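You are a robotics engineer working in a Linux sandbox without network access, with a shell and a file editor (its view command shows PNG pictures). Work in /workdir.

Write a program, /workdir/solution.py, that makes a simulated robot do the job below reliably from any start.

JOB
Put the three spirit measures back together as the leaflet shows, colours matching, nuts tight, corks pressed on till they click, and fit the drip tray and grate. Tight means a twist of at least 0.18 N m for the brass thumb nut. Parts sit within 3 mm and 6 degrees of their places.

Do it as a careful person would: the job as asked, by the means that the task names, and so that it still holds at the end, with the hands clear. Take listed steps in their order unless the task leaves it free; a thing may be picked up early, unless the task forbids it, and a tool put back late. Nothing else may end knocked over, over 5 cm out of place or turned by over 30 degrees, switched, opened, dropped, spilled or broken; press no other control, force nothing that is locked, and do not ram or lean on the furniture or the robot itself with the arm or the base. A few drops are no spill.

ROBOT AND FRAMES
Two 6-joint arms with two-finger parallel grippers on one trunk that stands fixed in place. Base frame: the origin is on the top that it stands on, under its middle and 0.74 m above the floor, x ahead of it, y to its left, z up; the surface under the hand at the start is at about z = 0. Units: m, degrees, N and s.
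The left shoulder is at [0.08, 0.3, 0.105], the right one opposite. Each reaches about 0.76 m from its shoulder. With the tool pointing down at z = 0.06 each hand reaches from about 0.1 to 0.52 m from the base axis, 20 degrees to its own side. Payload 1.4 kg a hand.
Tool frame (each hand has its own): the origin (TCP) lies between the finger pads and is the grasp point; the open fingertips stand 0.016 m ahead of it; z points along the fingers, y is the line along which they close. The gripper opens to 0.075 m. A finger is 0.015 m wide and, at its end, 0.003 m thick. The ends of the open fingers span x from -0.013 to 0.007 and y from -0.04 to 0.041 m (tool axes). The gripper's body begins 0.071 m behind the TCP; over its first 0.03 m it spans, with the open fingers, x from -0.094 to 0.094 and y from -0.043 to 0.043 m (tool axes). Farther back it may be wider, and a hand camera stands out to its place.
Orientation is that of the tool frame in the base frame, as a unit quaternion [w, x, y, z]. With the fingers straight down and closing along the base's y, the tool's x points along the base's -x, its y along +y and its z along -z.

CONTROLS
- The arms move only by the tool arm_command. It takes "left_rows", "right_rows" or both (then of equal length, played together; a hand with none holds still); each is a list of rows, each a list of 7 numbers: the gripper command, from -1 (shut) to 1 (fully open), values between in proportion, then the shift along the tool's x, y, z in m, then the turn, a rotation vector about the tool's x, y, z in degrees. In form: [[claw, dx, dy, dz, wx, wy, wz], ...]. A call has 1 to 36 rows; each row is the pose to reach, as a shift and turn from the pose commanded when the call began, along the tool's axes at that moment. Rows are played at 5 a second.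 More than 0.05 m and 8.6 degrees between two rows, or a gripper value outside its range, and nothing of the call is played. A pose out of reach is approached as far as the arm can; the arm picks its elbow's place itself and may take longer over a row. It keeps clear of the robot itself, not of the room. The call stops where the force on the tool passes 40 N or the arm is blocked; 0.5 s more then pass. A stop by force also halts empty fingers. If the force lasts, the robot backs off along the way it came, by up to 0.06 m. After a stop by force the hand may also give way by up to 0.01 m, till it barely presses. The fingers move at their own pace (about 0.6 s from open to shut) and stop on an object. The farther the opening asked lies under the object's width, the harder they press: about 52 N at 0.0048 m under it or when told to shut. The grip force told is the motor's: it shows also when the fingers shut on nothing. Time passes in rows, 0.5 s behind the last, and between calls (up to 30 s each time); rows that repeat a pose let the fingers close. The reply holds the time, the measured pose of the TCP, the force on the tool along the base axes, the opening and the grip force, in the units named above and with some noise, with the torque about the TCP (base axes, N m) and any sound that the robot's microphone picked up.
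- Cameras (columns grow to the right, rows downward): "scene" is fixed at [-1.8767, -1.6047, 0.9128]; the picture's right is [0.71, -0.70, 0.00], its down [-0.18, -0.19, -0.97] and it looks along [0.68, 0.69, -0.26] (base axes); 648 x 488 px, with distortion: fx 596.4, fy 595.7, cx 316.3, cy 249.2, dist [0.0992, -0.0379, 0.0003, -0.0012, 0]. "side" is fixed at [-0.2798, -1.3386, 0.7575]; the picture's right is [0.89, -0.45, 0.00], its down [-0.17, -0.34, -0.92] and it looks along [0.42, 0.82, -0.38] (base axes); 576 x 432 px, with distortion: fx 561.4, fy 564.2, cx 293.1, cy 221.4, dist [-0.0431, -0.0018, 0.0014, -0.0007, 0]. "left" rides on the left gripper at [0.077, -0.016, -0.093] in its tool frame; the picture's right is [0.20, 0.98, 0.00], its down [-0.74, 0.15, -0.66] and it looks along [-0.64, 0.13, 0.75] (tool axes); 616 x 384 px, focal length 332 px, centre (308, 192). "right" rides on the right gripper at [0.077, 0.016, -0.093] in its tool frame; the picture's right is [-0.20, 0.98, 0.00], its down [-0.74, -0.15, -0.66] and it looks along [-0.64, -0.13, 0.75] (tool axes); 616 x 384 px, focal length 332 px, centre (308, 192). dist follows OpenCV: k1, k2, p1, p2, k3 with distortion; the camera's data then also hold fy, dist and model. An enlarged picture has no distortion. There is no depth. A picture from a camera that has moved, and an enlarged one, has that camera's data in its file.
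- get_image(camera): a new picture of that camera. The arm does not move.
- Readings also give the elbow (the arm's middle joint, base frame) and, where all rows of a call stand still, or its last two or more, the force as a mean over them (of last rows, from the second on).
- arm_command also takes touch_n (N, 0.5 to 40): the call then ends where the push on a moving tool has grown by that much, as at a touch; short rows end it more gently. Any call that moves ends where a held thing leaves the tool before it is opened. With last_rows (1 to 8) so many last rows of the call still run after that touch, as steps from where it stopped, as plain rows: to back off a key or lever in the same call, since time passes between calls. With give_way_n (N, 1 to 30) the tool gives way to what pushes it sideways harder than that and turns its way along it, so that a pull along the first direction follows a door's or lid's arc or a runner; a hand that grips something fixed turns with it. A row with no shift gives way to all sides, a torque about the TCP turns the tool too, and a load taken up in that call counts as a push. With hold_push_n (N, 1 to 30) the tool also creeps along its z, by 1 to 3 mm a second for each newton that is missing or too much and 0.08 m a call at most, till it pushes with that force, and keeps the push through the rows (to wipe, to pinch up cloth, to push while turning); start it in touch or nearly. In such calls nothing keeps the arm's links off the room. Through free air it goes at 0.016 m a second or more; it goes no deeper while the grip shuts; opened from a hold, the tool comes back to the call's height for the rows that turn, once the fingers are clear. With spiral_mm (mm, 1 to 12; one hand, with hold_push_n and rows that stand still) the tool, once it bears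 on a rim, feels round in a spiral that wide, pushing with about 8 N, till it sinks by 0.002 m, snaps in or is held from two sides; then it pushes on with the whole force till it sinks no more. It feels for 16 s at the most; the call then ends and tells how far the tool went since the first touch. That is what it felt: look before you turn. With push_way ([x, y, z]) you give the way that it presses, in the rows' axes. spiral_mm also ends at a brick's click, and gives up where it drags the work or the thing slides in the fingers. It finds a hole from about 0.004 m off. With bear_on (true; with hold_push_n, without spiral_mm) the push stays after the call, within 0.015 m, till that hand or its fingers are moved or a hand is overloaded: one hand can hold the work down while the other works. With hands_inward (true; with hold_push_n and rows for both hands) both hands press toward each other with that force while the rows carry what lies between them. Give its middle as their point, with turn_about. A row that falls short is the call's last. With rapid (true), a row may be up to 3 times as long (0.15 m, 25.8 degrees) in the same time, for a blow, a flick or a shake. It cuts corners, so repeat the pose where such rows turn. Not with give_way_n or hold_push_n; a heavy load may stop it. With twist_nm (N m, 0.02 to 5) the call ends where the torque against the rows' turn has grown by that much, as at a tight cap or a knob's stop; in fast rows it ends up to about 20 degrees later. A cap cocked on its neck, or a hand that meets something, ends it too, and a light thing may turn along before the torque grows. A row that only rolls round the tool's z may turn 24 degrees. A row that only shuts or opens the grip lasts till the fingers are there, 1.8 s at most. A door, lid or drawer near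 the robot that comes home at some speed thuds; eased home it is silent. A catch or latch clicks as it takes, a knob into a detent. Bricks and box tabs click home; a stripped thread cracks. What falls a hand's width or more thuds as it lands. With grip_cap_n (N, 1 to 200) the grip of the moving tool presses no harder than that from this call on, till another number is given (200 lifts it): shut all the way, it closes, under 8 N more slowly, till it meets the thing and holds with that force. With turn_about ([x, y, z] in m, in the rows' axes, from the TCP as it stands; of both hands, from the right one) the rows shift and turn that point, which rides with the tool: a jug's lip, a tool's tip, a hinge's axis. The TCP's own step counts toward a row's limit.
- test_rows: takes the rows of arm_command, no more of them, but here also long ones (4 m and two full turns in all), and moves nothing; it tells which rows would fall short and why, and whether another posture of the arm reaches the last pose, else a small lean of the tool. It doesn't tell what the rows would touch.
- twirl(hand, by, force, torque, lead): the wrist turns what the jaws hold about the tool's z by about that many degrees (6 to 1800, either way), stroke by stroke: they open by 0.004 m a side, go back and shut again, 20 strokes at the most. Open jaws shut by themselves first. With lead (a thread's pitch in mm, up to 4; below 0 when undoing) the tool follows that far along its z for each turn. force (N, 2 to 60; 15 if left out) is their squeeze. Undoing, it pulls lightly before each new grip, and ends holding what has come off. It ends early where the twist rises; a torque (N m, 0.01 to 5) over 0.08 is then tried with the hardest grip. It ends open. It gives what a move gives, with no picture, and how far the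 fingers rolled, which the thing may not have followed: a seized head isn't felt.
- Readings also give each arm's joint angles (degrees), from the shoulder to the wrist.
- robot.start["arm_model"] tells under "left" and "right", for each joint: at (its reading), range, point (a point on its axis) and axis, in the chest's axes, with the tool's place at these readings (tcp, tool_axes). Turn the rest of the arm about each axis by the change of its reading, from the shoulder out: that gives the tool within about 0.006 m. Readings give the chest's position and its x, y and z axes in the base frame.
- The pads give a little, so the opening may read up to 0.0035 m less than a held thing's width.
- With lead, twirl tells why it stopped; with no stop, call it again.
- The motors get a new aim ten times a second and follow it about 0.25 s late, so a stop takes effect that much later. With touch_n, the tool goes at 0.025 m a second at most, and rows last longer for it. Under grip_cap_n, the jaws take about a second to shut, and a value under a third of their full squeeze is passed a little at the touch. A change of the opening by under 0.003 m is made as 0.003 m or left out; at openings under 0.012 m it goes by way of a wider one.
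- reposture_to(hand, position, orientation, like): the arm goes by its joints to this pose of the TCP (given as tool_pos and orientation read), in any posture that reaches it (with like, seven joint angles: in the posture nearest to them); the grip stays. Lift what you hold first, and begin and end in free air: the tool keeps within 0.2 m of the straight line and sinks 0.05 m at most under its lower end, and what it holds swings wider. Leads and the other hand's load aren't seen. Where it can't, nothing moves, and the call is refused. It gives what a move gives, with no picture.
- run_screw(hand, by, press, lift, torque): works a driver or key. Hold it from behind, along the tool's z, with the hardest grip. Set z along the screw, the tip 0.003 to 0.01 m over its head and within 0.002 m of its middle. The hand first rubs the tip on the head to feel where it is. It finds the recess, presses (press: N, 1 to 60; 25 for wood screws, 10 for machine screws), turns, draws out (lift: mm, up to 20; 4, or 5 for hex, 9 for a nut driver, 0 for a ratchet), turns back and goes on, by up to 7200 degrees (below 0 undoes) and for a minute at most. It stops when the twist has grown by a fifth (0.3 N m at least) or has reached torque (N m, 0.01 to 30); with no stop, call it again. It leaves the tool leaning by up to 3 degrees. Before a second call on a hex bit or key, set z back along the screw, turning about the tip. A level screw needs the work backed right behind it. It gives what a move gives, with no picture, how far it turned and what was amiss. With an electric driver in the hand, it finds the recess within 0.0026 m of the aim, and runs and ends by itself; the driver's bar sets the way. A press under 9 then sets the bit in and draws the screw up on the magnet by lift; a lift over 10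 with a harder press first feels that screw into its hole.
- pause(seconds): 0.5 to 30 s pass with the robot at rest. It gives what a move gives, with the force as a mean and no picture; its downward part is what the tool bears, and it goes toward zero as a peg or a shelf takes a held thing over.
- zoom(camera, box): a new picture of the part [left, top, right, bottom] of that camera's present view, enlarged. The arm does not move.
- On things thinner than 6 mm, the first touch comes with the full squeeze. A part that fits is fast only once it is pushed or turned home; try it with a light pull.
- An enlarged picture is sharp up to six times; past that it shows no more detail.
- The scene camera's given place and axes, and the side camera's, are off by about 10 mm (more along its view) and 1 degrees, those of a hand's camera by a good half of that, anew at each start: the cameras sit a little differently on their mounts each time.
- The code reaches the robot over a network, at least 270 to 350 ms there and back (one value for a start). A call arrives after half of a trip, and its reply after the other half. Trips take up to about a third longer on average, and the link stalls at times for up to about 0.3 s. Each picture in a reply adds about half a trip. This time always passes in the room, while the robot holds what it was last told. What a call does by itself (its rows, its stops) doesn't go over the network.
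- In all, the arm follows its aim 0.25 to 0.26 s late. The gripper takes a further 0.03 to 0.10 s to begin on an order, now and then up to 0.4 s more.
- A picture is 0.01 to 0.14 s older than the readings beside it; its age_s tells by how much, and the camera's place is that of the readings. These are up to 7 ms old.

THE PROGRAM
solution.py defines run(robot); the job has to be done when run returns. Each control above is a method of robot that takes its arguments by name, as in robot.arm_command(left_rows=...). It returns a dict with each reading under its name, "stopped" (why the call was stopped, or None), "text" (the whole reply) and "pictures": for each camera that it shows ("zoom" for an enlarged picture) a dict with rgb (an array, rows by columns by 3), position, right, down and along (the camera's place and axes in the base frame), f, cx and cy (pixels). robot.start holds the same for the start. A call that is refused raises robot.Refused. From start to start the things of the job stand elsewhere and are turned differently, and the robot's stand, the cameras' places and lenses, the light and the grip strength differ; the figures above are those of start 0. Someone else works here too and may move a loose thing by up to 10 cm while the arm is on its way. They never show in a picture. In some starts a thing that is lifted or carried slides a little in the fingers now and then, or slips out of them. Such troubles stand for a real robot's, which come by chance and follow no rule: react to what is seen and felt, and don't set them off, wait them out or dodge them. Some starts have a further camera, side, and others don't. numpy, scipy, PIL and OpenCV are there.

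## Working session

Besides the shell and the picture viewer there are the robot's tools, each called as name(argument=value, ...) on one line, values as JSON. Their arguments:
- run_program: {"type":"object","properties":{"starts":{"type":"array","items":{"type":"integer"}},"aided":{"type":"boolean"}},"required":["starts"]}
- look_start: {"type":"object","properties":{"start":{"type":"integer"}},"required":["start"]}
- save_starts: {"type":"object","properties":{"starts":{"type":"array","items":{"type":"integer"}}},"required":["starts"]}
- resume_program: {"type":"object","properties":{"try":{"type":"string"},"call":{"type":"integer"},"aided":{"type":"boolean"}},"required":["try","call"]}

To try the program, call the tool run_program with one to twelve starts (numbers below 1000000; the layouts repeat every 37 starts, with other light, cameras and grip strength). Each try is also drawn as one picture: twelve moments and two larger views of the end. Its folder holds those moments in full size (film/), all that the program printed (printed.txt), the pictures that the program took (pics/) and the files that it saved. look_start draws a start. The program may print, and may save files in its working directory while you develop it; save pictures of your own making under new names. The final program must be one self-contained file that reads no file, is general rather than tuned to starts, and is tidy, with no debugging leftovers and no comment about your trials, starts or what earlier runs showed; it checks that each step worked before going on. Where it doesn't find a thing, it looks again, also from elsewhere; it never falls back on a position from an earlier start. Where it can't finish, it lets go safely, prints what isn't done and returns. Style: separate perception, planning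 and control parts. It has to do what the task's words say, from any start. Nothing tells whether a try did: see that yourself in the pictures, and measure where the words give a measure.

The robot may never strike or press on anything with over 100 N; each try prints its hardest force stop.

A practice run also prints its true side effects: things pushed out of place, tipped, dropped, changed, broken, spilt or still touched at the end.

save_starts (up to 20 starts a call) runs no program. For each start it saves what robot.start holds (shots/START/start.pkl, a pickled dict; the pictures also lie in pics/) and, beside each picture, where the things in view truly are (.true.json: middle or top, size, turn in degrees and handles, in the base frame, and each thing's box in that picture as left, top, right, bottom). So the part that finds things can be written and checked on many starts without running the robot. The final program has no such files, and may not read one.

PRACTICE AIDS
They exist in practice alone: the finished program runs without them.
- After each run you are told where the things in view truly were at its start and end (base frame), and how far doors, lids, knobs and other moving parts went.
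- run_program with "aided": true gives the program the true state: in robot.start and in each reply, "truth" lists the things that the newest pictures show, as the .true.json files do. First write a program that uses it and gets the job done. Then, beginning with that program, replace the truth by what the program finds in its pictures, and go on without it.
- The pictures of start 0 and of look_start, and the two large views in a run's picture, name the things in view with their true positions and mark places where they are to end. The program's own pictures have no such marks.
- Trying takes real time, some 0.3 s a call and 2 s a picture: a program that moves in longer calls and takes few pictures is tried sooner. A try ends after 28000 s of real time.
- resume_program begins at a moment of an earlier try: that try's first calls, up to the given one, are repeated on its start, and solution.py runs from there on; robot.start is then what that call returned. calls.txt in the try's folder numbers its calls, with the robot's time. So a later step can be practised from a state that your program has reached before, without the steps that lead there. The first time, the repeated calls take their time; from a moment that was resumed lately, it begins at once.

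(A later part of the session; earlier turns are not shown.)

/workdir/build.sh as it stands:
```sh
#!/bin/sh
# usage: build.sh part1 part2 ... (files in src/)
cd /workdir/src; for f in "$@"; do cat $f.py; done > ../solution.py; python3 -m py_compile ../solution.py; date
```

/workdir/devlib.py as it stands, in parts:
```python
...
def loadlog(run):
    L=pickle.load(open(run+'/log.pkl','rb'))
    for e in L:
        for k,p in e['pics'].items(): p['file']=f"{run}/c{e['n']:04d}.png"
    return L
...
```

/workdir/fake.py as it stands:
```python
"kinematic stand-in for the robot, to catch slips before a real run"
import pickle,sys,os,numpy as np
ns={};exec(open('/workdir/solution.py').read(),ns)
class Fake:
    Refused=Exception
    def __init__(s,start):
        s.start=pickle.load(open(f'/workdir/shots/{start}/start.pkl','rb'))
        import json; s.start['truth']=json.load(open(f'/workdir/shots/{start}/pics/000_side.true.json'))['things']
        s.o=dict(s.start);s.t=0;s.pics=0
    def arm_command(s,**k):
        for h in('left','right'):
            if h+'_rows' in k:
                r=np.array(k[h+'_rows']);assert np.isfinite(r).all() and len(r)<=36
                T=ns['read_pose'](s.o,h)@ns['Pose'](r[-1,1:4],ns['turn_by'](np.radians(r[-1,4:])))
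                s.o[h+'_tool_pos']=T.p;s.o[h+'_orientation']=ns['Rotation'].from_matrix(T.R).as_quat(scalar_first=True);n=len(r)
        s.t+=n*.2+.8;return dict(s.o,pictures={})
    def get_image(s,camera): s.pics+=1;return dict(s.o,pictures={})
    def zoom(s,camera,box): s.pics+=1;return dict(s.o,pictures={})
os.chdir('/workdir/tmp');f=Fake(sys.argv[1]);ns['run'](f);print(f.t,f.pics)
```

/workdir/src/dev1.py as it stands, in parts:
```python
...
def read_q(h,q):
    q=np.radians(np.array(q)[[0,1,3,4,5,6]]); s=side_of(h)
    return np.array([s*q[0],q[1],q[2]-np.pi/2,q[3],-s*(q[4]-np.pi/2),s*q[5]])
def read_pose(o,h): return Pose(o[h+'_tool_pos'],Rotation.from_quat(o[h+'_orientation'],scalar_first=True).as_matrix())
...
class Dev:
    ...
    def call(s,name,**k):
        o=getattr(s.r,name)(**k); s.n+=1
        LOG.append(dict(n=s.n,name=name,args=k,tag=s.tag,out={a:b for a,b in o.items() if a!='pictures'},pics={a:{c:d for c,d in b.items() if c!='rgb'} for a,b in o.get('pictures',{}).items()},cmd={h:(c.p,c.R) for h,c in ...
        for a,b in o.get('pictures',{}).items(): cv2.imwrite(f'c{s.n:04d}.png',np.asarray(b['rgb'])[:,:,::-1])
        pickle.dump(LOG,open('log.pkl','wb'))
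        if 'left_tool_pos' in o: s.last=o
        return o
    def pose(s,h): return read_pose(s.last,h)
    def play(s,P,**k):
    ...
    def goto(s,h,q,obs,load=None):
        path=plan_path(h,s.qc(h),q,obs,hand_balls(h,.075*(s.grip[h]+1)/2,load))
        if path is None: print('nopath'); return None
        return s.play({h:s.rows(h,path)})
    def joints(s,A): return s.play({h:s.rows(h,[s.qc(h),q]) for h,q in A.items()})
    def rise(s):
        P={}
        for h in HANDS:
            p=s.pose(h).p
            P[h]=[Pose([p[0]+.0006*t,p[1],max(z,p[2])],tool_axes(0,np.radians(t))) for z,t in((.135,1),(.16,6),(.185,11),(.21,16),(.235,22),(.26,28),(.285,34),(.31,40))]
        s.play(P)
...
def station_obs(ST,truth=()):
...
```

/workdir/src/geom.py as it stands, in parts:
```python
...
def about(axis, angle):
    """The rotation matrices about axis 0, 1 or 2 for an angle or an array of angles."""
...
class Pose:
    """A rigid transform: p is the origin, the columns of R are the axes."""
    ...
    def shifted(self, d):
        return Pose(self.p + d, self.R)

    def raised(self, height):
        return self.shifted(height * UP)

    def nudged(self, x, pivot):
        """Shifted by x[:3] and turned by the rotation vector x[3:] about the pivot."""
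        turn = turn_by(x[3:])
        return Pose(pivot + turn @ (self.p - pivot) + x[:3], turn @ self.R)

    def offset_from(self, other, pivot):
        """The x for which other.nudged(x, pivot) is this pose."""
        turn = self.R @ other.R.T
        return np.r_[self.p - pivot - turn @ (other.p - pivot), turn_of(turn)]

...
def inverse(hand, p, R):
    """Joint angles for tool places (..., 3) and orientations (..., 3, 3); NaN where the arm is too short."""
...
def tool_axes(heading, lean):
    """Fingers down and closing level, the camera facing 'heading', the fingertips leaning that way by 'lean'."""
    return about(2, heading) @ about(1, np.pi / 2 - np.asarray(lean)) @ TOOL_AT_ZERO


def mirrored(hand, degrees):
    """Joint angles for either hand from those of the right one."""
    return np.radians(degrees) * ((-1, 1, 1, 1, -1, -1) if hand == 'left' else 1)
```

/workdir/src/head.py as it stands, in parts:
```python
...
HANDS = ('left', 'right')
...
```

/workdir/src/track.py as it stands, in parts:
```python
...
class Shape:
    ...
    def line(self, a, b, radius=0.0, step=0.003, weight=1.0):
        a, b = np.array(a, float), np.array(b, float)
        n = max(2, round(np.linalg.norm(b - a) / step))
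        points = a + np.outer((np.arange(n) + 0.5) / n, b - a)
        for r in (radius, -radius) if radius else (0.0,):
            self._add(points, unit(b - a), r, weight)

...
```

```bash
cd /workdir && cat tmp/stfit.py tmp/em.py mont.py; cat runs/008_start0/printed.txt | head -60; ls runs runs/008_start0 | head -40
```

```text
import sys;sys.path.insert(0,'.')
for f in 'head geom coll track dev1'.split(): exec(open(f'src/{f}.py').read())
from devlib import *
from scipy.optimize import least_squares
P0=dict(px0=-.102,px1=.039,py=.135,pz=.004,bx=.027,by=.124,bz0=.052,bz1=.076,br=.0022,sr=.0148,sz=.088,sr2=.0125,sz2=.0905,rr=.0038,pr=.0028,pr2=.0018,ch=.001,zr=.188,zg=.202,zy=.222,pl=.023,tl=.0245,t2=.035,tr=.004,
  ty=.019,tw=.008,tz=.064,th=.007,tx=.0275,ex=-.0697,ey=.113,fx=-.100,fy=.075,rx=-.0387,ry=.075,rl=.014,rw=.0015,rz=.007,spz=.06,spr=.0035)
def station(p):
    g=type('o',(),p);s=Shape()
    s.box((g.px0,-g.py,0),(g.px1,g.py,g.pz),weight=0)
    for a,b in(((g.px0,-g.py+.008),(g.px0,g.py-.008)),((g.px1,-g.py+.008),(g.px1,g.py-.008)),((g.px0+.008,g.py),(g.px1-.008,g.py)),((g.px0+.008,-g.py),(g.px1-.008,-g.py))):
        s.line((*a,g.pz),(*b,g.pz),step=(np.hypot(a[0]-b[0],a[1]-b[1]))/40)
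    lo,hi=np.array([-g.bx,-g.by,g.bz0])+g.br,np.array([g.bx,g.by,g.bz1])-g.br
    for ax,n in((0,12),(1,60),(2,5)):
        for i,j in((0,0),(0,1),(1,0),(1,1)):
            a=lo.copy();a[ax-1]=(lo,hi)[i][ax-1];a[ax-2]=(lo,hi)[j][ax-2];b=a.copy();b[ax]=hi[ax];s.line(a,b,g.br,step=(hi[ax]-lo[ax])/n)
    s.boxes.append((lo-.7*g.br,hi+.7*g.br))
    for y,z in((.085,g.zr),(0,g.zg),(-.085,g.zy)):
        s.line((0,y,g.bz1),(0,y,g.sz),g.sr,step=abs(g.sz-g.bz1)/5);s.posts.append((0,y,g.sr,g.bz1,g.sz));s.posts.append((0,y,g.sr2,g.bz1,g.sz2))
        s.circle(g.sr,g.bz1,0,y,step=g.sr/7,weight=.5);s.circle(g.sr,g.sz,0,y,step=g.sr/7);s.circle(g.sr2,g.sz2,0,y,step=g.sr2/7)
        s.cylinder(g.rr,g.sz2,z-g.t2,0,y,step=(z-g.t2-g.sz2)/30,rims=(0,0));s.line((0,y,z-g.pl),(0,y,z-g.ch),g.pr,step=(g.pl-g.ch)/14);s.posts.append((0,y,g.pr,z-g.pl,z-g.ch))
        s.circle(g.pr2,z,0,y,step=g.pr2/3);s.circle(g.pr,z-g.ch,0,y,step=g.pr/3,weight=.5)
        s.line((0,y,z-g.t2),(0,y,z-g.tl),g.tr,step=(g.t2-g.tl)/6,weight=.5);s.posts.append((0,y,g.tr,z-g.t2,z-g.tl));s.circle(g.tr,z-g.t2,0,y,step=g.tr/3)
        cs=[(-g.tx,y+g.ty+i*g.tw,g.tz+j*g.th) for i,j in((1,1),(1,-1),(-1,-1),(-1,1))]
        for a,b in zip(cs,cs[1:]+cs[:1]): s.line(a,b,step=np.linalg.norm(np.subtract(a,b))/6)
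        s.line((-.028,y,g.spz),(-.046,y,g.spz),g.spr);s.boxes.append((np.array([-.052,y-.003,.045]),np.array([-.027,y+.003,.063])))
    for k in(1,-1):
        s.box((-.02,k*.11-.008,0),(.02,k*.11+.008,g.bz0),weight=0)
        for x,y,l,w in((g.ex,g.ey,g.rl,g.rw),(g.fx,g.fy,g.rw,g.rl),(g.rx,g.ry,g.rw,g.rl)):
            cs=np.array([(x+i*l,k*y+j*w,g.rz) for i,j in((1,1),(1,-1),(-1,-1),(-1,1))])
            for a,b in zip(cs,np.roll(cs,1,0)):
                if np.linalg.norm(a-b)>.01:
                    for z in(g.rz,g.pz): s.line((*a[:2],z),(*b[:2],z),step=np.linalg.norm(a-b)/8)
            s.boxes.append((np.array([x-l,k*y-w,0]),np.array([x+l,k*y+w,g.rz])))
    return s
def camof(d): return Pose(d['position'],ortho(np.array([d['right'],d['down'],d['along']]).T))
FT=[np.array(x) for x in([(228,172),(243,190),(256,384),(88,384),(110,340),(175,265)],[(418,140),(412,160),(470,384),(616,384),(616,290),(500,215)])]
def groups(run,test):
    G=[]
    for e in loadlog(run):
        if e['pics'] and test(e):
            d=picdata(e);pic=Picture(d,camof(d));pic.e=e
            for poly in FT: pic.block(pic.camera@(np.c_[(poly-[308,192])/331.5,np.ones(len(poly))]*.1),.005)
            if e['name']=='get_image': G.append([[pic],None])
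            else: G[-1][0].append(pic)
    return G
if __name__=='__main__':
    ST=Pose([.3444,-.15,0],about(2,.005));piv=ST@np.array([0,0,.1])
    G=groups('runs/008_start0',lambda e:e['tag']=='station')+groups('runs/008_start37',lambda e:e['tag']=='station')
    p=dict(P0);names=list(p);sh=station(p)
    for g in G:
        f=fit_shape(g[0][:1],sh,ST,[.015]*3+[.04]*3,pivot=piv,reach=.03,blur=.005);f=fit_shape(g[0],sh,ST,[.015]*3+[.04]*3,pivot=piv,start=f.pose,blur=.0015);g[1]=f.pose;print(round(f.support,2),end=' ')
    for it in range(5):
        sh=station(p)
        M=[]
        for gi,(ps,pose) in enumerate(G):
            for pic in ps:
                w=max(1,[.0008,.0006,.0004,.0003,.0003][it]*pic.f/np.linalg.norm(piv-pic.camera.p))
                idx,pts,px,nr,off,odds=match_edges(pic,sh,pose,w);M.append((gi,pic,idx,px+nr*off[:,None],nr,np.sqrt(odds)))
        cache={}
        def res(x):
            k=tuple(x[:len(names)])
            if k not in cache: cache.clear();cache[k]=station(dict(zip(names,x)))
            s=cache[k];out=[(x[:len(names)]-list(P0.values()))/.0003]
            assert len(s.rows)==len(sh.rows),{k:round(v*1000,1) for k,v in zip(names,x)}
            E={}
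            for gi,pic,idx,t,nr,w in M:
                if gi not in E: pose=G[gi][1].nudged(x[len(names)+6*gi:][:6],piv);E[gi]=pose@s.edges(pose.inv()@pic.camera.p)
                out.append(((pic.project(E[gi][idx])-t)*nr).sum(1)*w)
            return np.concatenate(out)
        r=least_squares(res,np.r_[list(p.values()),np.zeros(6*len(G))],x_scale=.001,loss='soft_l1',max_nfev=3)
        p=dict(zip(names,r.x))
        for gi,g in enumerate(G): g[1]=g[1].nudged(r.x[len(names)+6*gi:][:6],piv)
        print(it,np.sqrt(np.mean(r.fun**2)))
    print({k:round(float(v)*1000,2) for k,v in p.items()})
    sh=station(p);pickle.dump((p,[(g[0][0].e['out'],(g[0][0].camera.p,g[0][0].camera.R),(g[1].p,g[1].R)) for g in G]),open('tmp/st.pkl','wb'))
    mont([overlay(G[i][0][j],[(sh,G[i][1])],1) for i,j in((0,1),(0,2),(1,1),(4,1),(9,1),(10,2))],'tmp/m.png',2)
import sys;sys.path.insert(0,'.')
for f in 'head geom coll track dev1'.split(): exec(open(f'src/{f}.py').read())
from devlib import *
from scipy.optimize import least_squares
p,D=pickle.load(open('tmp/st.pkl','rb'))
def grav(h,q):
    (sh,el,wr,sw,tcp),ax=arm_frames(h,q)
    masses=[((sh+el)/2,1.3,1),((el+wr)/2,.9,2),(wr,.4,2),(sw+ax[3]@[0,0,.04],.4,3),(tcp+ax[4]@[-.04,0,-.115],.9,5)]
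    axes=[UP,ax[0][:,1],ax[0][:,1],ax[0][:,1],ax[3][:,2],ax[4][:,2]];pts=[ARM_BASE[h],sh,el,wr,sw,sw]
    return np.array([sum(m*9.81*np.cross(c-pts[j],-UP)@axes[j] for c,m,l in masses if l>=j) for j in range(6)])
h='right'
L={r:loadlog(r) for r in('runs/008_start0','runs/008_start37')}
for run,DD in(('runs/008_start0',D[:10]),('runs/008_start37',D[10:])):
    moves=[e for e in L[run] if e['name']=='arm_command'][1:11]
    Q=[read_q(h,e['out']['right_joint angles']) for e in moves]
    T=[Pose(*c)@nominal_cam(h).inv() for _,c,_ in DD]
    TC=(read_pose(moves[0]['out'],h).inv()@Pose(*DD[0][1]))
    if run.endswith('0'): print('cam in tool',TC.p,TC.R)
    Q=[inverse(h,(Pose(*c)@TC.inv()).p,(Pose(*c)@TC.inv()).R) for _,c,_ in DD]
    rel=[Pose(*s).inv()@Pose(*c) for _,c,s in DD]
    def dq(x):
        ST=Pose([x[0],x[1],x[3]],about(2,x[2]));cam=TC.nudged(x[4:10],TC.p)
        t=[ST@r@cam.inv() for r in rel]
        return np.array([inverse(h,a.p,a.R) for a in t])-Q
    G=np.array([grav(h,q) for q in Q])
    def res(x): return np.r_[((dq(x)-x[10:16]-G*x[16:22])/np.radians([.15,.15,.15,.3,.3,.3])).ravel(),x[4:7]/.004,x[7:10]/.008,x[3]/.002,x[10:16]/.03,x[16:22]/.05,(x[:2]-[.3444,-.15])/.003,(x[2]-.005)/.02]
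    r=least_squares(res,np.r_[.3444,-.15,.005,np.zeros(19)],x_scale=.01);x=r.x
    print(run,'ST',x[:4],'cam',x[4:7]*1000,np.degrees(x[7:10]).round(2),'\noff',np.degrees(x[10:16]).round(2),'sag deg/Nm',np.degrees(x[16:22]).round(2))
    for i in range(10):
        e=moves[i];c=Pose(*e['cmd'][h]);lag=np.degrees(inverse(h,c.p,c.R)-Q[i])
        print(np.degrees(dq(x)[i]).round(1),'res',np.degrees(dq(x)[i]-x[10:16]-G[i]*x[16:22]).round(2),'tau',G[i].round(1)[1:],'dir',np.sign(Q[i]-Q[i-1]).astype(int),'lag',lag.round(1))
import sys
from PIL import Image, ImageDraw
def mont(files,out,cols=2,scale=1.):
    ims=[Image.open(f).convert('RGB') if isinstance(f,str) else f for f in files]
    w=int(max(i.width for i in ims)*scale);h=int(max(i.height for i in ims)*scale)
    M=Image.new('RGB',(w*cols,h*((len(ims)+cols-1)//cols)))
    for k,(i,f) in enumerate(zip(ims,files)):
        i=i.resize((int(i.width*scale),int(i.height*scale)),Image.LANCZOS) if scale!=1 else i.copy()
        if isinstance(f,str): ImageDraw.Draw(i).text((3,3),f.split('/')[-1],fill='yellow')
        M.paste(i,(k%cols*w,k//cols*h))
    M.save(out)
if __name__=='__main__': mont(sys.argv[3:],'tmp/m.png',int(sys.argv[1]),float(sys.argv[2]))
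no station 0.3 320 60
STOP 94 stopped in row 9 (right hand): the force on the tool passed its limit at 53 N (the readings are from after the stop); the commanded pose is now the measured one
STOP 100 stopped in row 22 (right hand): the force on the tool passed its limit at 40 N (the readings are from after the stop); the commanded pose is now the measured one
nopath
nopath
STOP 106 stopped in row 8 (right hand): the force on the tool passed its limit at 54 N (the readings are from after the stop); the commanded pose is now the measured one
no cork 0.2 -182.23122253038866 50
runs:
002_start1
003_start0
004_start0
005_start0
006_start0
006_start5
007_start16
007_start3
007_start7
007_start8
008_start0
008_start37

runs/008_start0:
c0003.png
c0004.png
c0005.png
c0006.png
c0007.png
c0009.png
c0010.png
c0011.png
c0012.png
c0013.png
c0015.png
c0016.png
c0017.png
c0018.png
c0019.png
c0021.png
c0022.png
c0023.png
c0024.png
c0025.png
c0027.png
c0028.png
c0029.png
c0030.png
c0031.png
```

View /workdir/start0/pics/000_side.png

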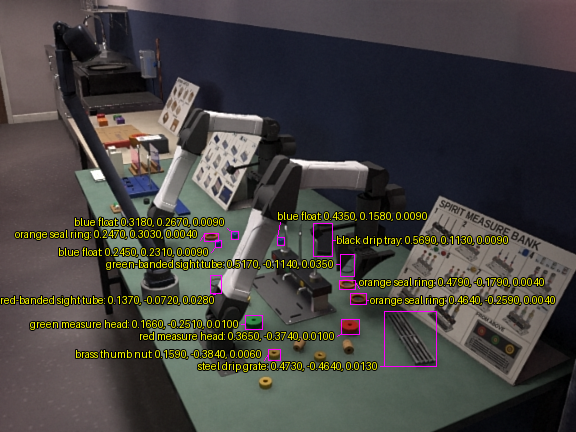

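```bash
cd /workdir && ls runs/007_start3/pics | grep png; python3 - <<'E'
import sys;sys.path.insert(0,'.')
from devlib import *
for r in ('runs/008_start0',):
    for e in loadlog(r):
        if e['pics'] and e['tag']!='station': print(e['n'],e['tag'],e['name'][:4],end=' | ')
E
cat runs/008_start0/calls.txt | head -5; python3 -c "
import json;print(json.dumps(json.load(open('shots/0/pics/000_side.true.json')))[:1500])"
```

```text
000_left.png
000_right.png
000_scene.png
000_side.png
004_left.png
005_zoom.png
006_right.png
007_zoom.png
010_left.png
011_right.png
013_left.png
014_right.png
017_left.png
018_right.png
020_left.png
021_right.png
024_left.png
025_right.png
027_zoom.png
028_zoom.png
033_left.png
034_right.png
59 ring get_ | 60 ring zoom | 62 ring get_ | 63 ring zoom | 65 ring get_ | 66 ring zoom | 68 head get_ | 69 head zoom | 71 head get_ | 72 head zoom | 74 head get_ | 75 head zoom | 77 ghead get_ | 78 ghead zoom | 80 ghead get_ | 81 ghead zoom | 83 nut get_ | 84 nut zoom | 86 nut get_ | 87 nut zoom | 89 nut get_ | 90 nut zoom | 92 rtube get_ | 93 rtube zoom | 95 rtube get_ | 96 rtube zoom | 98 rtube get_ | 99 rtube zoom | 101 gtube get_ | 102 gtube zoom | 104 ytube get_ | 105 ytube zoom | 107 ytube get_ | 108 ytube zoom | 110 ytube get_ | 111 ytube zoom | 113 cork get_ | 114 cork zoom | 116 cork get_ | 117 cork zoom | 119 float get_ | 120 float zoom | 122 float get_ | 123 float zoom | 125 float get_ | 126 float zoom | 128 grate get_ | 129 grate zoom | 131 grate get_ | 132 grate zoom | 134 grate get_ | 135 grate zoom | 137 tray get_ | 138 tray zoom | 140 tray get_ | 141 tray zoom | 143 tray get_ | 144 tray zoom | 1 2.5 s arm_command
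2 5.2 s arm_command
3 5.7 s get_image
4 6.2 s zoom
5 6.8 s zoom
{"time_s": 0.0, "things": [{"name": "orange seal ring", "centre": [0.464, -0.259, 0.004], "size": [0.044, 0.044, 0.008], "yaw": 13.0, "tilt": 0, "foot_top_z": [0.0, 0.008], "box": [350, 293, 366, 304]}, {"name": "blue float", "centre": [0.318, 0.267, 0.009], "size": [0.021, 0.021, 0.017], "yaw": 101.0, "tilt": 0, "foot_top_z": [0.0, 0.017], "box": [231, 231, 238, 239]}, {"name": "red-banded sight tube", "centre": [0.137, -0.072, 0.028], "size": [0.039, 0.039, 0.055], "yaw": 174.0, "tilt": 0, "foot_top_z": [0.0, 0.055], "box": [210, 275, 221, 293]}, {"name": "red measure head", "centre": [0.365, -0.374, 0.01], "size": [0.043, 0.043, 0.02], "yaw": -139.0, "tilt": 0, "foot_top_z": [0.0, 0.02], "box": [341, 319, 359, 334]}, {"name": "orange seal ring", "centre": [0.479, -0.179, 0.004], "size": [0.044, 0.044, 0.008], "yaw": 2.0, "tilt": 0, "foot_top_z": [0.0, 0.008], "box": [339, 280, 355, 289]}, {"name": "blue float", "centre": [0.245, 0.231, 0.009], "size": [0.021, 0.021, 0.017], "yaw": 172.0, "tilt": 0, "foot_top_z": [0.0, 0.017], "box": [215, 240, 221, 247]}, {"name": "green-banded sight tube", "centre": [0.517, -0.114, 0.035], "size": [0.039, 0.039, 0.069], "yaw": 93.0, "tilt": 0, "foot_top_z": [0.0, 0.069], "box": [340, 254, 354, 276]}, {"name": "green measure head", "centre": [0.166, -0.251, 0.01], "size": [0.043, 0.043, 0.02], "yaw": -82.0, "tilt": 0, "foot_top_z": [0.0, 0.02], "box": [245, 315, 262, 329]}, {"name": "orange seal ring", "centre": [0.247, 0.303, 0.004], "siz
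```

```bash
cd /workdir && python3 mont.py 3 0.8 runs/008_start0/c0060.png runs/008_start0/c0063.png runs/008_start0/c0069.png runs/008_start0/c0078.png runs/008_start0/c0084.png runs/008_start0/c0087.png runs/008_start0/c0093.png runs/008_start0/c0114.png runs/008_start0/c0120.png runs/008_start0/c0016.png runs/007_start3/pics/007_zoom.png runs/007_start3/pics/028_zoom.png
```

```text
(no output)
```

View /workdir/tmp/m.png

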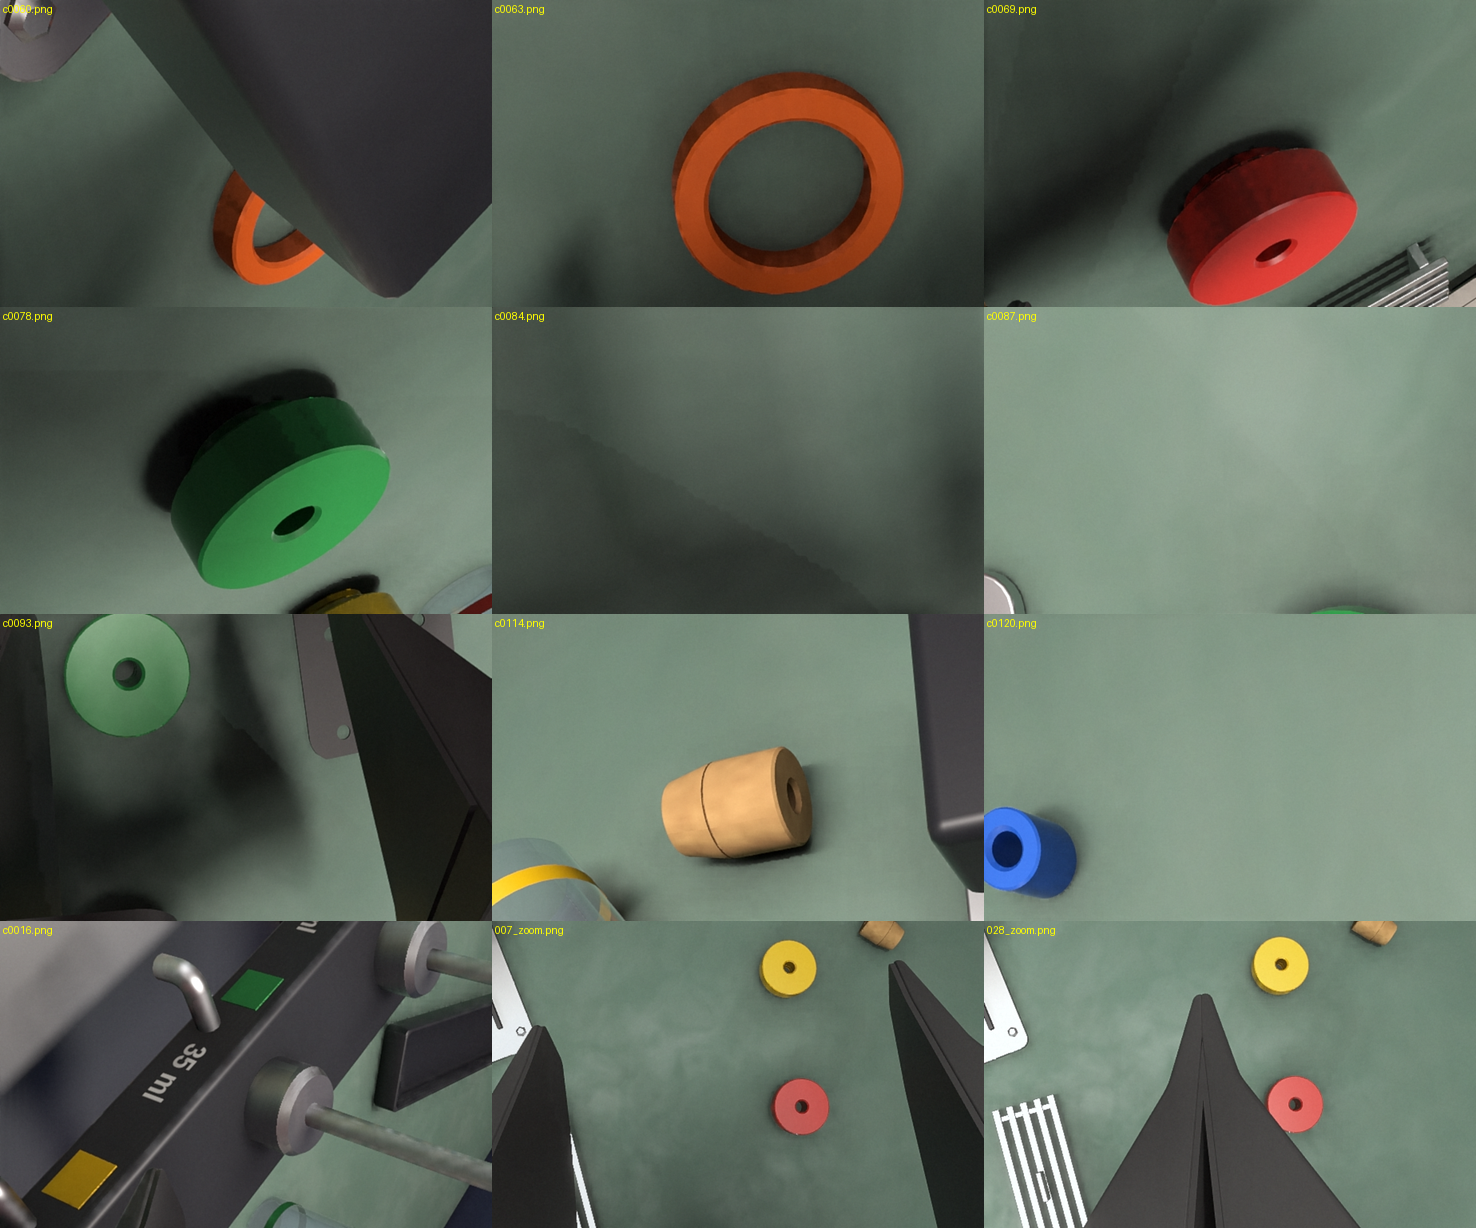

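```bash
cd /workdir && python3 tmp/em.py; python3 - <<'E'
import sys;sys.path.insert(0,'.')
from devlib import *
L=loadlog('runs/008_start0')
print(L[1]['out']['text'])
print(L[2]['out']['text'])
E
```

```text
cam in tool [ 0.0775  0.0145 -0.0928] [[-0.2014 -0.738  -0.6441]
 [ 0.9795 -0.1524 -0.1317]
 [-0.0009 -0.6574  0.7536]]
runs/008_start0 ST [ 0.3406 -0.1516 -0.0021  0.0048] cam [ 4.7707 -4.7883  2.2807] [-0.42  0.02  0.17] 
off [ 0.34  0.83 -0.31  2.22 -1.38  0.3 ] sag deg/Nm [ 0.   -0.18 -0.08  0.4  -0.84  0.31]
[ 0.4  0.3 -0.4  2.4 -1.6  0.6] res [0.03 0.01 0.36 0.02 0.01 0.26] tau [2.9 5.7 0.5 0.3 0. ] dir [ 1 -1  1 -1 -1  1] lag [-0.4  0.1  0.3 -1.  -0.2 -0.7]
[ 0.6 -0.1 -0.6  2.4 -1.5  0.4] res [ 0.21 -0.24  0.15 -0.08 -0.22  0.11] tau [ 4.   5.6  0.6 -0.1 -0. ] dir [-1  1 -1  1  1 -1] lag [ 0.2 -0.1  0.1 -0.1  0.2  0.2]
[ 0.2 -0.  -0.5  1.9 -1.   0.2] res [-0.14 -0.21  0.21 -0.33  0.08 -0.13] tau [ 3.7  5.3  0.  -0.4 -0. ] dir [-1  1  1  1  1 -1] lag [-0.5  0.1  0.9 -0.3  0.9 -0.5]
[ 0.3  0.2 -0.5  2.5 -1.4  0.3] res [-0.01 -0.07  0.27  0.04  0.09  0.04] tau [ 3.3  5.8  0.6  0.1 -0. ] dir [ 1 -1 -1 -1 -1  1] lag [ 0.1  0.3  0.1 -0.7 -0.5  0.1]
[ 0.3 -0.2 -0.5  2.2 -1.  -0.1] res [-0.04 -0.36  0.09  0.22  0.13 -0.36] tau [ 3.7  3.6 -0.6 -0.3  0. ] dir [-1  1  1  1  1 -1] lag [ 0.1 -1.5  0.3 -2.   0.8  3.2]
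[ 0.  -0.1 -0.7  2.3 -1.1  0.4] res [-0.31 -0.23  0.03  0.07 -0.11  0.1 ] tau [ 3.8  5.4  0.1 -0.4  0. ] dir [ 1 -1 -1 -1 -1  1] lag [ 0.2  0.1  0.1  0.3 -0.5 -0. ]
[ 0.1  0.1 -0.9  2.4 -1.4  0.4] res [-0.23 -0.16 -0.11 -0.02 -0.22  0.07] tau [ 3.4  5.3  0.5 -0.3 -0. ] dir [ 1 -1 -1  1 -1 -1] lag [ 0.7 -0.5  0.4 -0.3 -0.7  0.3]
[ 0.5  0.3 -1.   2.7 -1.5  0.4] res [ 0.16  0.18 -0.22  0.26 -0.13  0.08] tau [ 4.   5.4  0.7  0.  -0. ] dir [ 1  1 -1 -1 -1  1] lag [ 0.5 -0.1 -0.3 -0.  -0.4  0.6]
[ 0.6  1.2 -1.4  2.3 -1.2  0.4] res [ 0.24  0.67 -0.66 -0.09 -0.05  0.09] tau [ 1.7  5.8  0.5 -0.2 -0. ] dir [-1 -1  1 -1  1 -1] lag [-0.6 -0.2  1.3 -0.5  0.5 -0.3]
[ 0.4  0.  -0.8  2.  -0.8  0. ] res [ 0.06  0.41 -0.12 -0.03  0.37 -0.26] tau [ 6.8  4.1 -0.6 -0.2 -0. ] dir [-1  1 -1  1  1 -1] lag [-0.4 -0.   0.8 -0.4  0.4 -0.5]
runs/008_start37 ST [ 0.3424 -0.1504 -0.0042  0.0038] cam [ 0.9922  0.7364 -5.8681] [ 0.09 -0.46  0.03] 
off [ 0.16  0.25 -0.4   1.46 -1.33  0.71] sag deg/Nm [-0.   -0.01 -0.02  0.87 -1.31  0.97]
[ 0.2  0.1 -0.3  2.1 -1.5  0.7] res [-0.01 -0.08  0.22  0.17  0.11 -0.06] tau [3.  5.7 0.5 0.3 0. ] dir [ 1 -1  1 -1 -1  1] lag [ 0.  -0.1  0.5 -0.3 -0.3 -0. ]
[ 0.3 -0.  -0.7  2.1 -1.4  0.7] res [ 0.09 -0.21 -0.13  0.15 -0.21  0.04] tau [ 4.   5.6  0.6 -0.1 -0. ] dir [-1  1 -1  1  1 -1] lag [-0.2 -0.2  0.2 -0.1  0.3  0. ]
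[ 0.1  0.1 -0.6  1.5 -0.8  0.7] res [-0.08 -0.09 -0.03  0.06  0.05  0.05] tau [ 3.7  5.3  0.  -0.4 -0. ] dir [-1  1  1  1  1 -1] lag [-0.4  0.1  0.6  0.1  0.6 -0.2]
[ 0.2  0.1 -0.5  2.3 -1.6  0.7] res [ 0.   -0.08  0.04  0.27 -0.05 -0.03] tau [ 3.4  5.8  0.6  0.1 -0. ] dir [ 1 -1 -1 -1 -1  1] lag [ 0.  -0.3 -0.1 -0.3 -0.3  0.2]
[ 0.2  0.1 -0.5  1.5 -0.9  0.7] res [ 0.04 -0.08 -0.06  0.57  0.03 -0.02] tau [ 3.6  3.7 -0.6 -0.3  0. ] dir [-1  1  1  1  1 -1] lag [-0.3  0.  -0.  -0.3  0.9  0.2]
[-0.1  0.  -0.4  1.6 -1.1  1.2] res [-0.23 -0.19  0.08 -0.   -0.36  0.44] tau [ 3.8  5.4  0.1 -0.4  0. ] dir [ 1 -1 -1 -1 -1  1] lag [-0.2  0.3  0.3  0.1 -0.2 -0.7]
[-0.1 -0.  -0.6  2.  -1.4  0.8] res [-0.31 -0.2  -0.09  0.08 -0.39  0.12] tau [ 3.4  5.3  0.5 -0.3 -0. ] dir [ 1 -1 -1  1 -1 -1] lag [-0.1 -0.2  0.2 -0.1 -0.2 -0.4]
[ 0.3  0.3 -0.8  2.4 -1.7  0.8] res [ 0.09  0.06 -0.27  0.38 -0.33  0.1 ] tau [ 4.   5.3  0.7  0.  -0. ] dir [ 1  1 -1 -1 -1  1] lag [-0.  -0.3  0.1 -0.3 -0.2 -0. ]
[ 0.4  0.8 -0.4  0.8 -1.1  1.2] res [ 0.2   0.54  0.08 -1.13 -0.08  0.46] tau [ 1.6  5.8  0.5 -0.2 -0. ] dir [-1 -1  1 -1  1 -1] lag [-0.7  0.3  0.4 -0.1  0.7 -0.9]
[ 0.4  0.5 -0.3  0.4  0.2 -0.4] res [ 0.21  0.33  0.16 -0.51  1.2  -1.08] tau [ 6.7  4.1 -0.6 -0.2 -0. ] dir [-1  1 -1  1  1 -1] lag [-0.4  0.4 -0.3  0.4  0.5 -0.3]
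time_s: 5.2
left_tool_pos: [0.4238, 0.2962, 0.3082]
left_orientation: [0.335, 0.0, 0.942, -0.002]
left_contact_force: [1.8, 0.2, 2.3]
left_wrist_torque: [0.01, 0.07, 0.07]
left_finger_gap: 0.075
left_grip_force: 0.1
left_joint angles: [0.6, 5.8, 0.0, 60.2, 74.8, 90.1, 0.6]
left_elbow: [0.1071, 0.2991, 0.368]
right_tool_pos: [0.2237, -0.1501, 0.1671]
right_orientation: [0.331, -0.151, 0.926, -0.103]
right_contact_force: [1.0, 0.1, 1.6]
right_wrist_torque: [0.0, 0.1, 0.04]
right_finger_gap: 0.075
right_grip_force: 0.1
right_joint angles: [63.7, -19.4, 0.0, 114.9, 69.4, 128.1, 39.9]
right_elbow: [0.0299, -0.3611, 0.3543]
right joints allow a turn about the tool's z of: [80.0, -180.0]
chest position: [0.0001, -0.0001, 0.1051]
chest axes: [[1.0, 0.0, 0.0], [0.0, 1.0, 0.0], [0.0, 0.0, 1.0]]
taken
```

```bash
cd /workdir && python3 - <<'E'
import sys;sys.path.insert(0,'.')
for f in 'head geom coll track dev1'.split(): exec(open(f'src/{f}.py').read())
from devlib import *
seen=set()
for r in ('runs/008_start0','runs/008_start37'):
  L=loadlog(r)
  for e in L:
    if e['name']=='arm_command':
        ex=[l for l in e['out']['text'].split('\n') if not l.startswith(('left_','right_','chest','time'))]
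        ex=[l for l in ex if 'allow a turn' not in l]
        if ex and len(seen)<14: 
            seen.add((r,e['n'])); print(e['n'],len(e['args']['right_rows']),ex, read_pose(e['out'],'right').p-e['cmd']['right'][0], np.degrees(read_q('right',e['out']['right_joint angles'])).round())
print([k for k in L[81]['out'] if k!='text'])
E
```

```text
82 19 ["right hand out of reach, approached as far as the arm can: row 4 (row 4: the arm would meet the robot's body; short by 0.012 m and 9.0 degrees)"] [ 0.0738  0.0406 -0.0001] [ -2. -25.  45.  82.  16. -95.]
85 7 ["right hand out of reach, approached as far as the arm can: row 7 (row 7: the arm would meet the robot's body; short by 0.015 m and 5.0 degrees)"] [-0.0325  0.1074  0.0041] [ 72. -14.  46.  75. -17. -20.]
88 10 ['right hand out of reach, approached as far as the arm can: row 7 (row 7: joint 4 at its end (1 is at the shoulder); short by 0.009 m and 7.0 degrees)', 'the right forearm leant on something, up to 6 N'] [ 0.0547  0.1469 -0.0266] [ 38.  20.  26.  88.  -9. -28.]
91 24 ["right hand out of reach, approached as far as the arm can: row 4 (row 4: the arm would meet the robot's body; short by 0.005 m and 4.0 degrees)", 'the right forearm leant on something, up to 6 N'] [ 0.0497 -0.1133 -0.0202] [ 54.   5.  41.  83.  -9. -40.]
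94 9 ['stops so far: 1, the hardest at 53 N', 'stopped in row 9 (right hand): the force on the tool passed its limit at 53 N (the readings are from after the stop); the commanded pose is now the measured one'] [ 0.045  -0.1299 -0.0473] [ 59.  33.  25.  88. -11.   1.]
97 6 ['right hand out of reach, approached as far as the arm can: row 1 (row 1: joint 4 at its end (1 is at the shoulder); short by 0.008 m and 7.0 degrees)', 'stops so far: 1, the hardest at 53 N'] [-0.0114 -0.1182 -0.0602] [ 59.  33.  25.  88. -11.   1.]
100 25 ['stops so far: 2, the hardest at 53 N', 'stopped in row 22 (right hand): the force on the tool passed its limit at 40 N (the readings are from after the stop); the commanded pose is now the measured one'] [-0.0339  0.0778  0.0317] [ 50.  22.  -4.  54. -44.  -6.]
103 17 ['stops so far: 2, the hardest at 53 N'] [-0.0105  0.0079 -0.0682] [ 80.  26.  18.  41. -49. -22.]
106 9 ['right hand out of reach, approached as far as the arm can: row 8 (row 8: joint 4 at its end (1 is at the shoulder); short by 0.004 m and 5.0 degrees)', 'stops so far: 3, the hardest at 54 N', 'stopped in row 8 (right hand): the force on the tool passed its limit at 54 N (the readings are from after the stop); the commanded pose is now the measured one'] [-0.0218 -0.0531 -0.077 ] [ 77.  51. -17.  89. -54.  25.]
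109 18 ['stops so far: 3, the hardest at 54 N'] [-0.0307 -0.0108 -0.0563] [  85.   33.   16.   64.  -67. -107.]
112 8 ['right hand out of reach, approached as far as the arm can: row 8 (row 8: joint 6 at its end (1 is at the shoulder); short by 0.013 m and 2.0 degrees)', 'stops so far: 3, the hardest at 54 N'] [-0.0037 -0.0054  0.0036] [  75.    6.   52.   -2.  -50. -118.]
115 8 ['stops so far: 3, the hardest at 54 N'] [-0.0608  0.0316 -0.032 ] [  82.   40.    4.   67.  -69. -112.]
118 22 ['right hand out of reach, approached as far as the arm can: row 10 (row 10: the arm would meet the other arm; short by 0.02 m and 6.0 degrees)', 'stops so far: 3, the hardest at 54 N'] [-0.1673  0.1096  0.0274] [ 89.  46. -36.  74. -35. -80.]
121 9 ['stops so far: 3, the hardest at 54 N'] [-0.1987 -0.0161 -0.0652] [ 92.  29.   6.  34. -40. -24.]
['stopped', 'time_s', 'left_tool_pos', 'left_orientation', 'left_contact_force', 'left_wrist_torque', 'left_finger_gap', 'left_grip_force', 'left_joint angles', 'left_elbow', 'right_tool_pos', 'right_orientation', 'right_contact_force', 'right_wrist_torque', 'right_finger_gap', 'right_grip_force', 'right_joint angles', 'right_elbow', 'right hand out of reach, approached as far as the arm can', "right joints allow a turn about the tool's z of", 'chest position', 'chest axes', 'truth']
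```

```bash
cd /workdir && ls runs/006_start0/pics runs/005_start0/pics | grep png | tr '\n' ' '; python3 mont.py 4 0.6 $(ls runs/006_start0/pics/*.png | tail -12)
```

```text
000_left.png 000_right.png 000_scene.png 000_side.png 006_right.png 007_zoom.png 008_zoom.png 009_zoom.png 013_right.png 014_zoom.png 015_zoom.png 016_zoom.png 017_zoom.png 020_right.png 022_right.png 024_right.png 029_right.png 030_zoom.png 031_zoom.png 000_left.png 000_right.png 000_scene.png 000_side.png 013_left.png 014_zoom.png 018_left.png 019_zoom.png 023_left.png 024_zoom.png 
```

View /workdir/tmp/m.png

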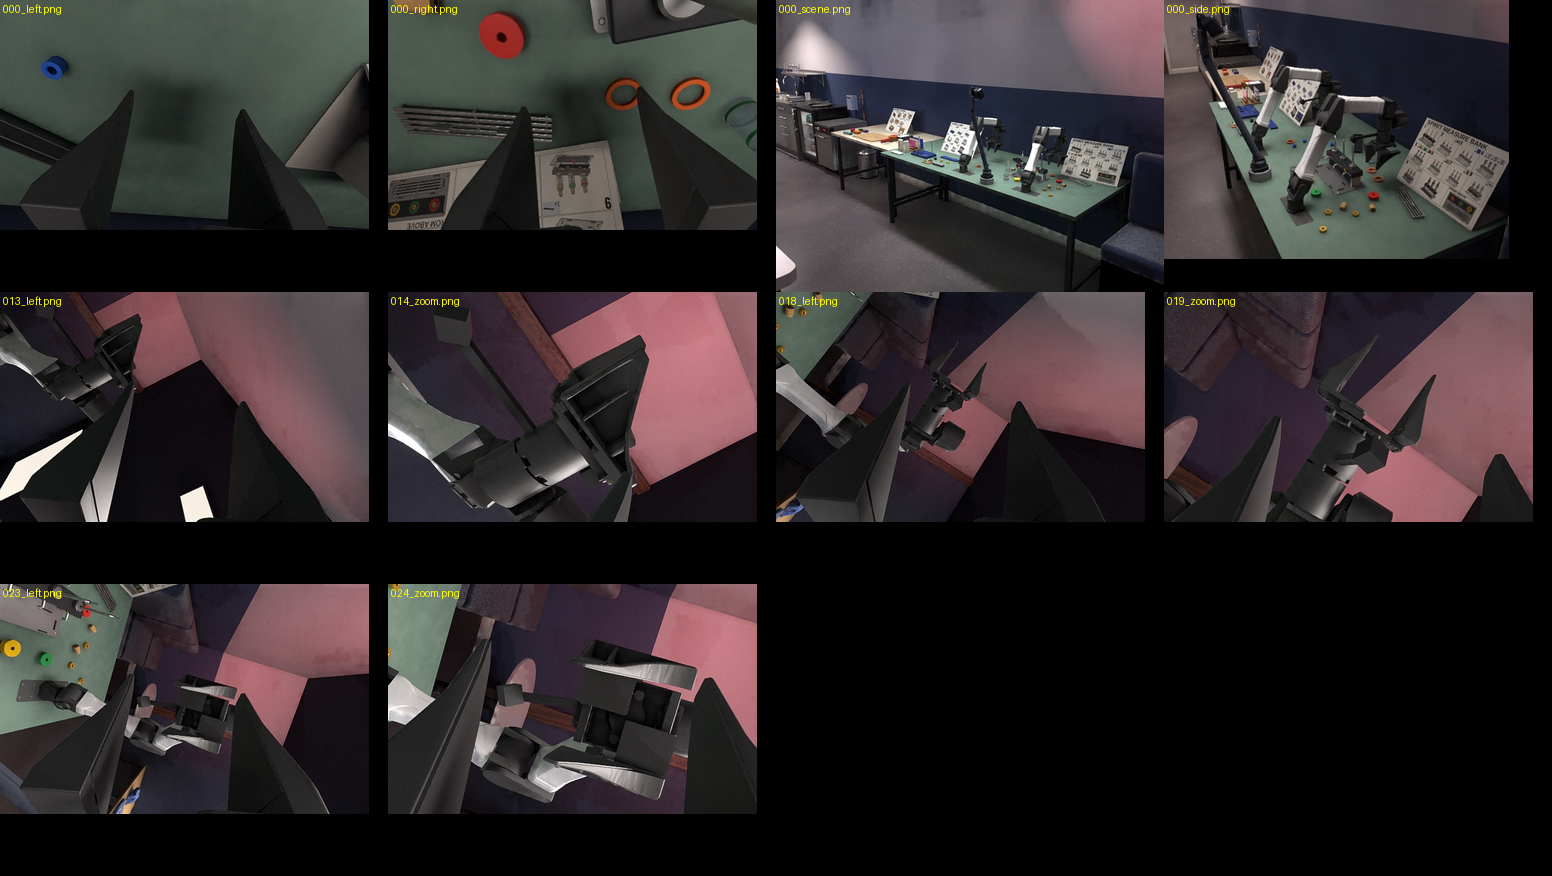

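```bash
cd /workdir && python3 - <<'E'
import sys;sys.path.insert(0,'.')
from devlib import *
L=loadlog('runs/008_start0'); print(L[2]['pics'],L[3]['pics'],L[2]['out']['right_tool_pos'],L[2]['out']['right_orientation'],L[2]['out']['right_finger_gap'])
E
cat > src/e2.py <<'E'
def run(robot):
    d=Dev(robot); d.rise()
    d.joints({h:mirrored(h,[-15,-5,-5,84,40,105]) for h in HANDS})
    d.tag='tips'
    for g in (1,.3,-.3,-.75,-1):
        for h in HANDS: d.grip[h]=g
        d.play({h:[d.cmd[h]]*4 for h in HANDS})
        for h in HANDS:
            gap=d.last[h+'_finger_gap']
            if g in(1,-.3): d.call('get_image',camera=h)
            for k in ((1,-1) if g>-.7 else (0,)):
                d.zoom(h,d.pose(h)@[0,k*gap/2,.008],5)
    h='right'; d.grip[h]=0
    ST=Pose([.3444,-.15,0],about(2,.005)); obs=station_obs(ST,robot.start['truth'])
    T=Pose(ST@[0,0,.255],tool_axes(.3,np.radians(28)))
    d.tag='go'; d.goto(h,inverse(h,T.p,T.R),obs); d.call('get_image',camera=h)
    for ax in range(3):
        d.tag='sweep%d'%ax
        for n,s in((6,1),(12,-1),(6,1)):
            for i in range(n): d.play({h:[d.cmd[h].shifted(np.eye(3)[ax]*.0015*s)]})
            d.call('get_image',camera=h)
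    d.tag='servo'
    rng=np.random.default_rng(0)
    for k in range(8):
        G=T.shifted(rng.normal(size=3)*.003); d.tag='servo%d'%k
        for i in range(5):
            x=G.offset_from(d.pose(h),G.p)
            if i: print(k,i,(x[:3]*1000).round(1),np.degrees(x[3:]).round(2))
            d.play({h:[d.cmd[h].nudged(x,d.cmd[h].p)]})
        d.call('get_image',camera=h)
    d.tag='down'
    for s in(-1,-1,-1,-1,-1,1,1,1,1,1):
        d.line(h,d.cmd[h].raised(s*.01),step=.004); print('down',(d.pose(h).p-d.cmd[h].p).round(4)*1000,d.last['right_contact_force']); d.call('get_image',camera=h)
E
./build.sh head geom coll dev1 e2 && python3 fake.py 0 | tail -1
```

```text
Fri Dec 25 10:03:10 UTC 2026
145.20000000000005 48Traceback (most recent call last):
  File "<stdin>", line 3, in <module>
KeyError: 'right_tool_pos'
```

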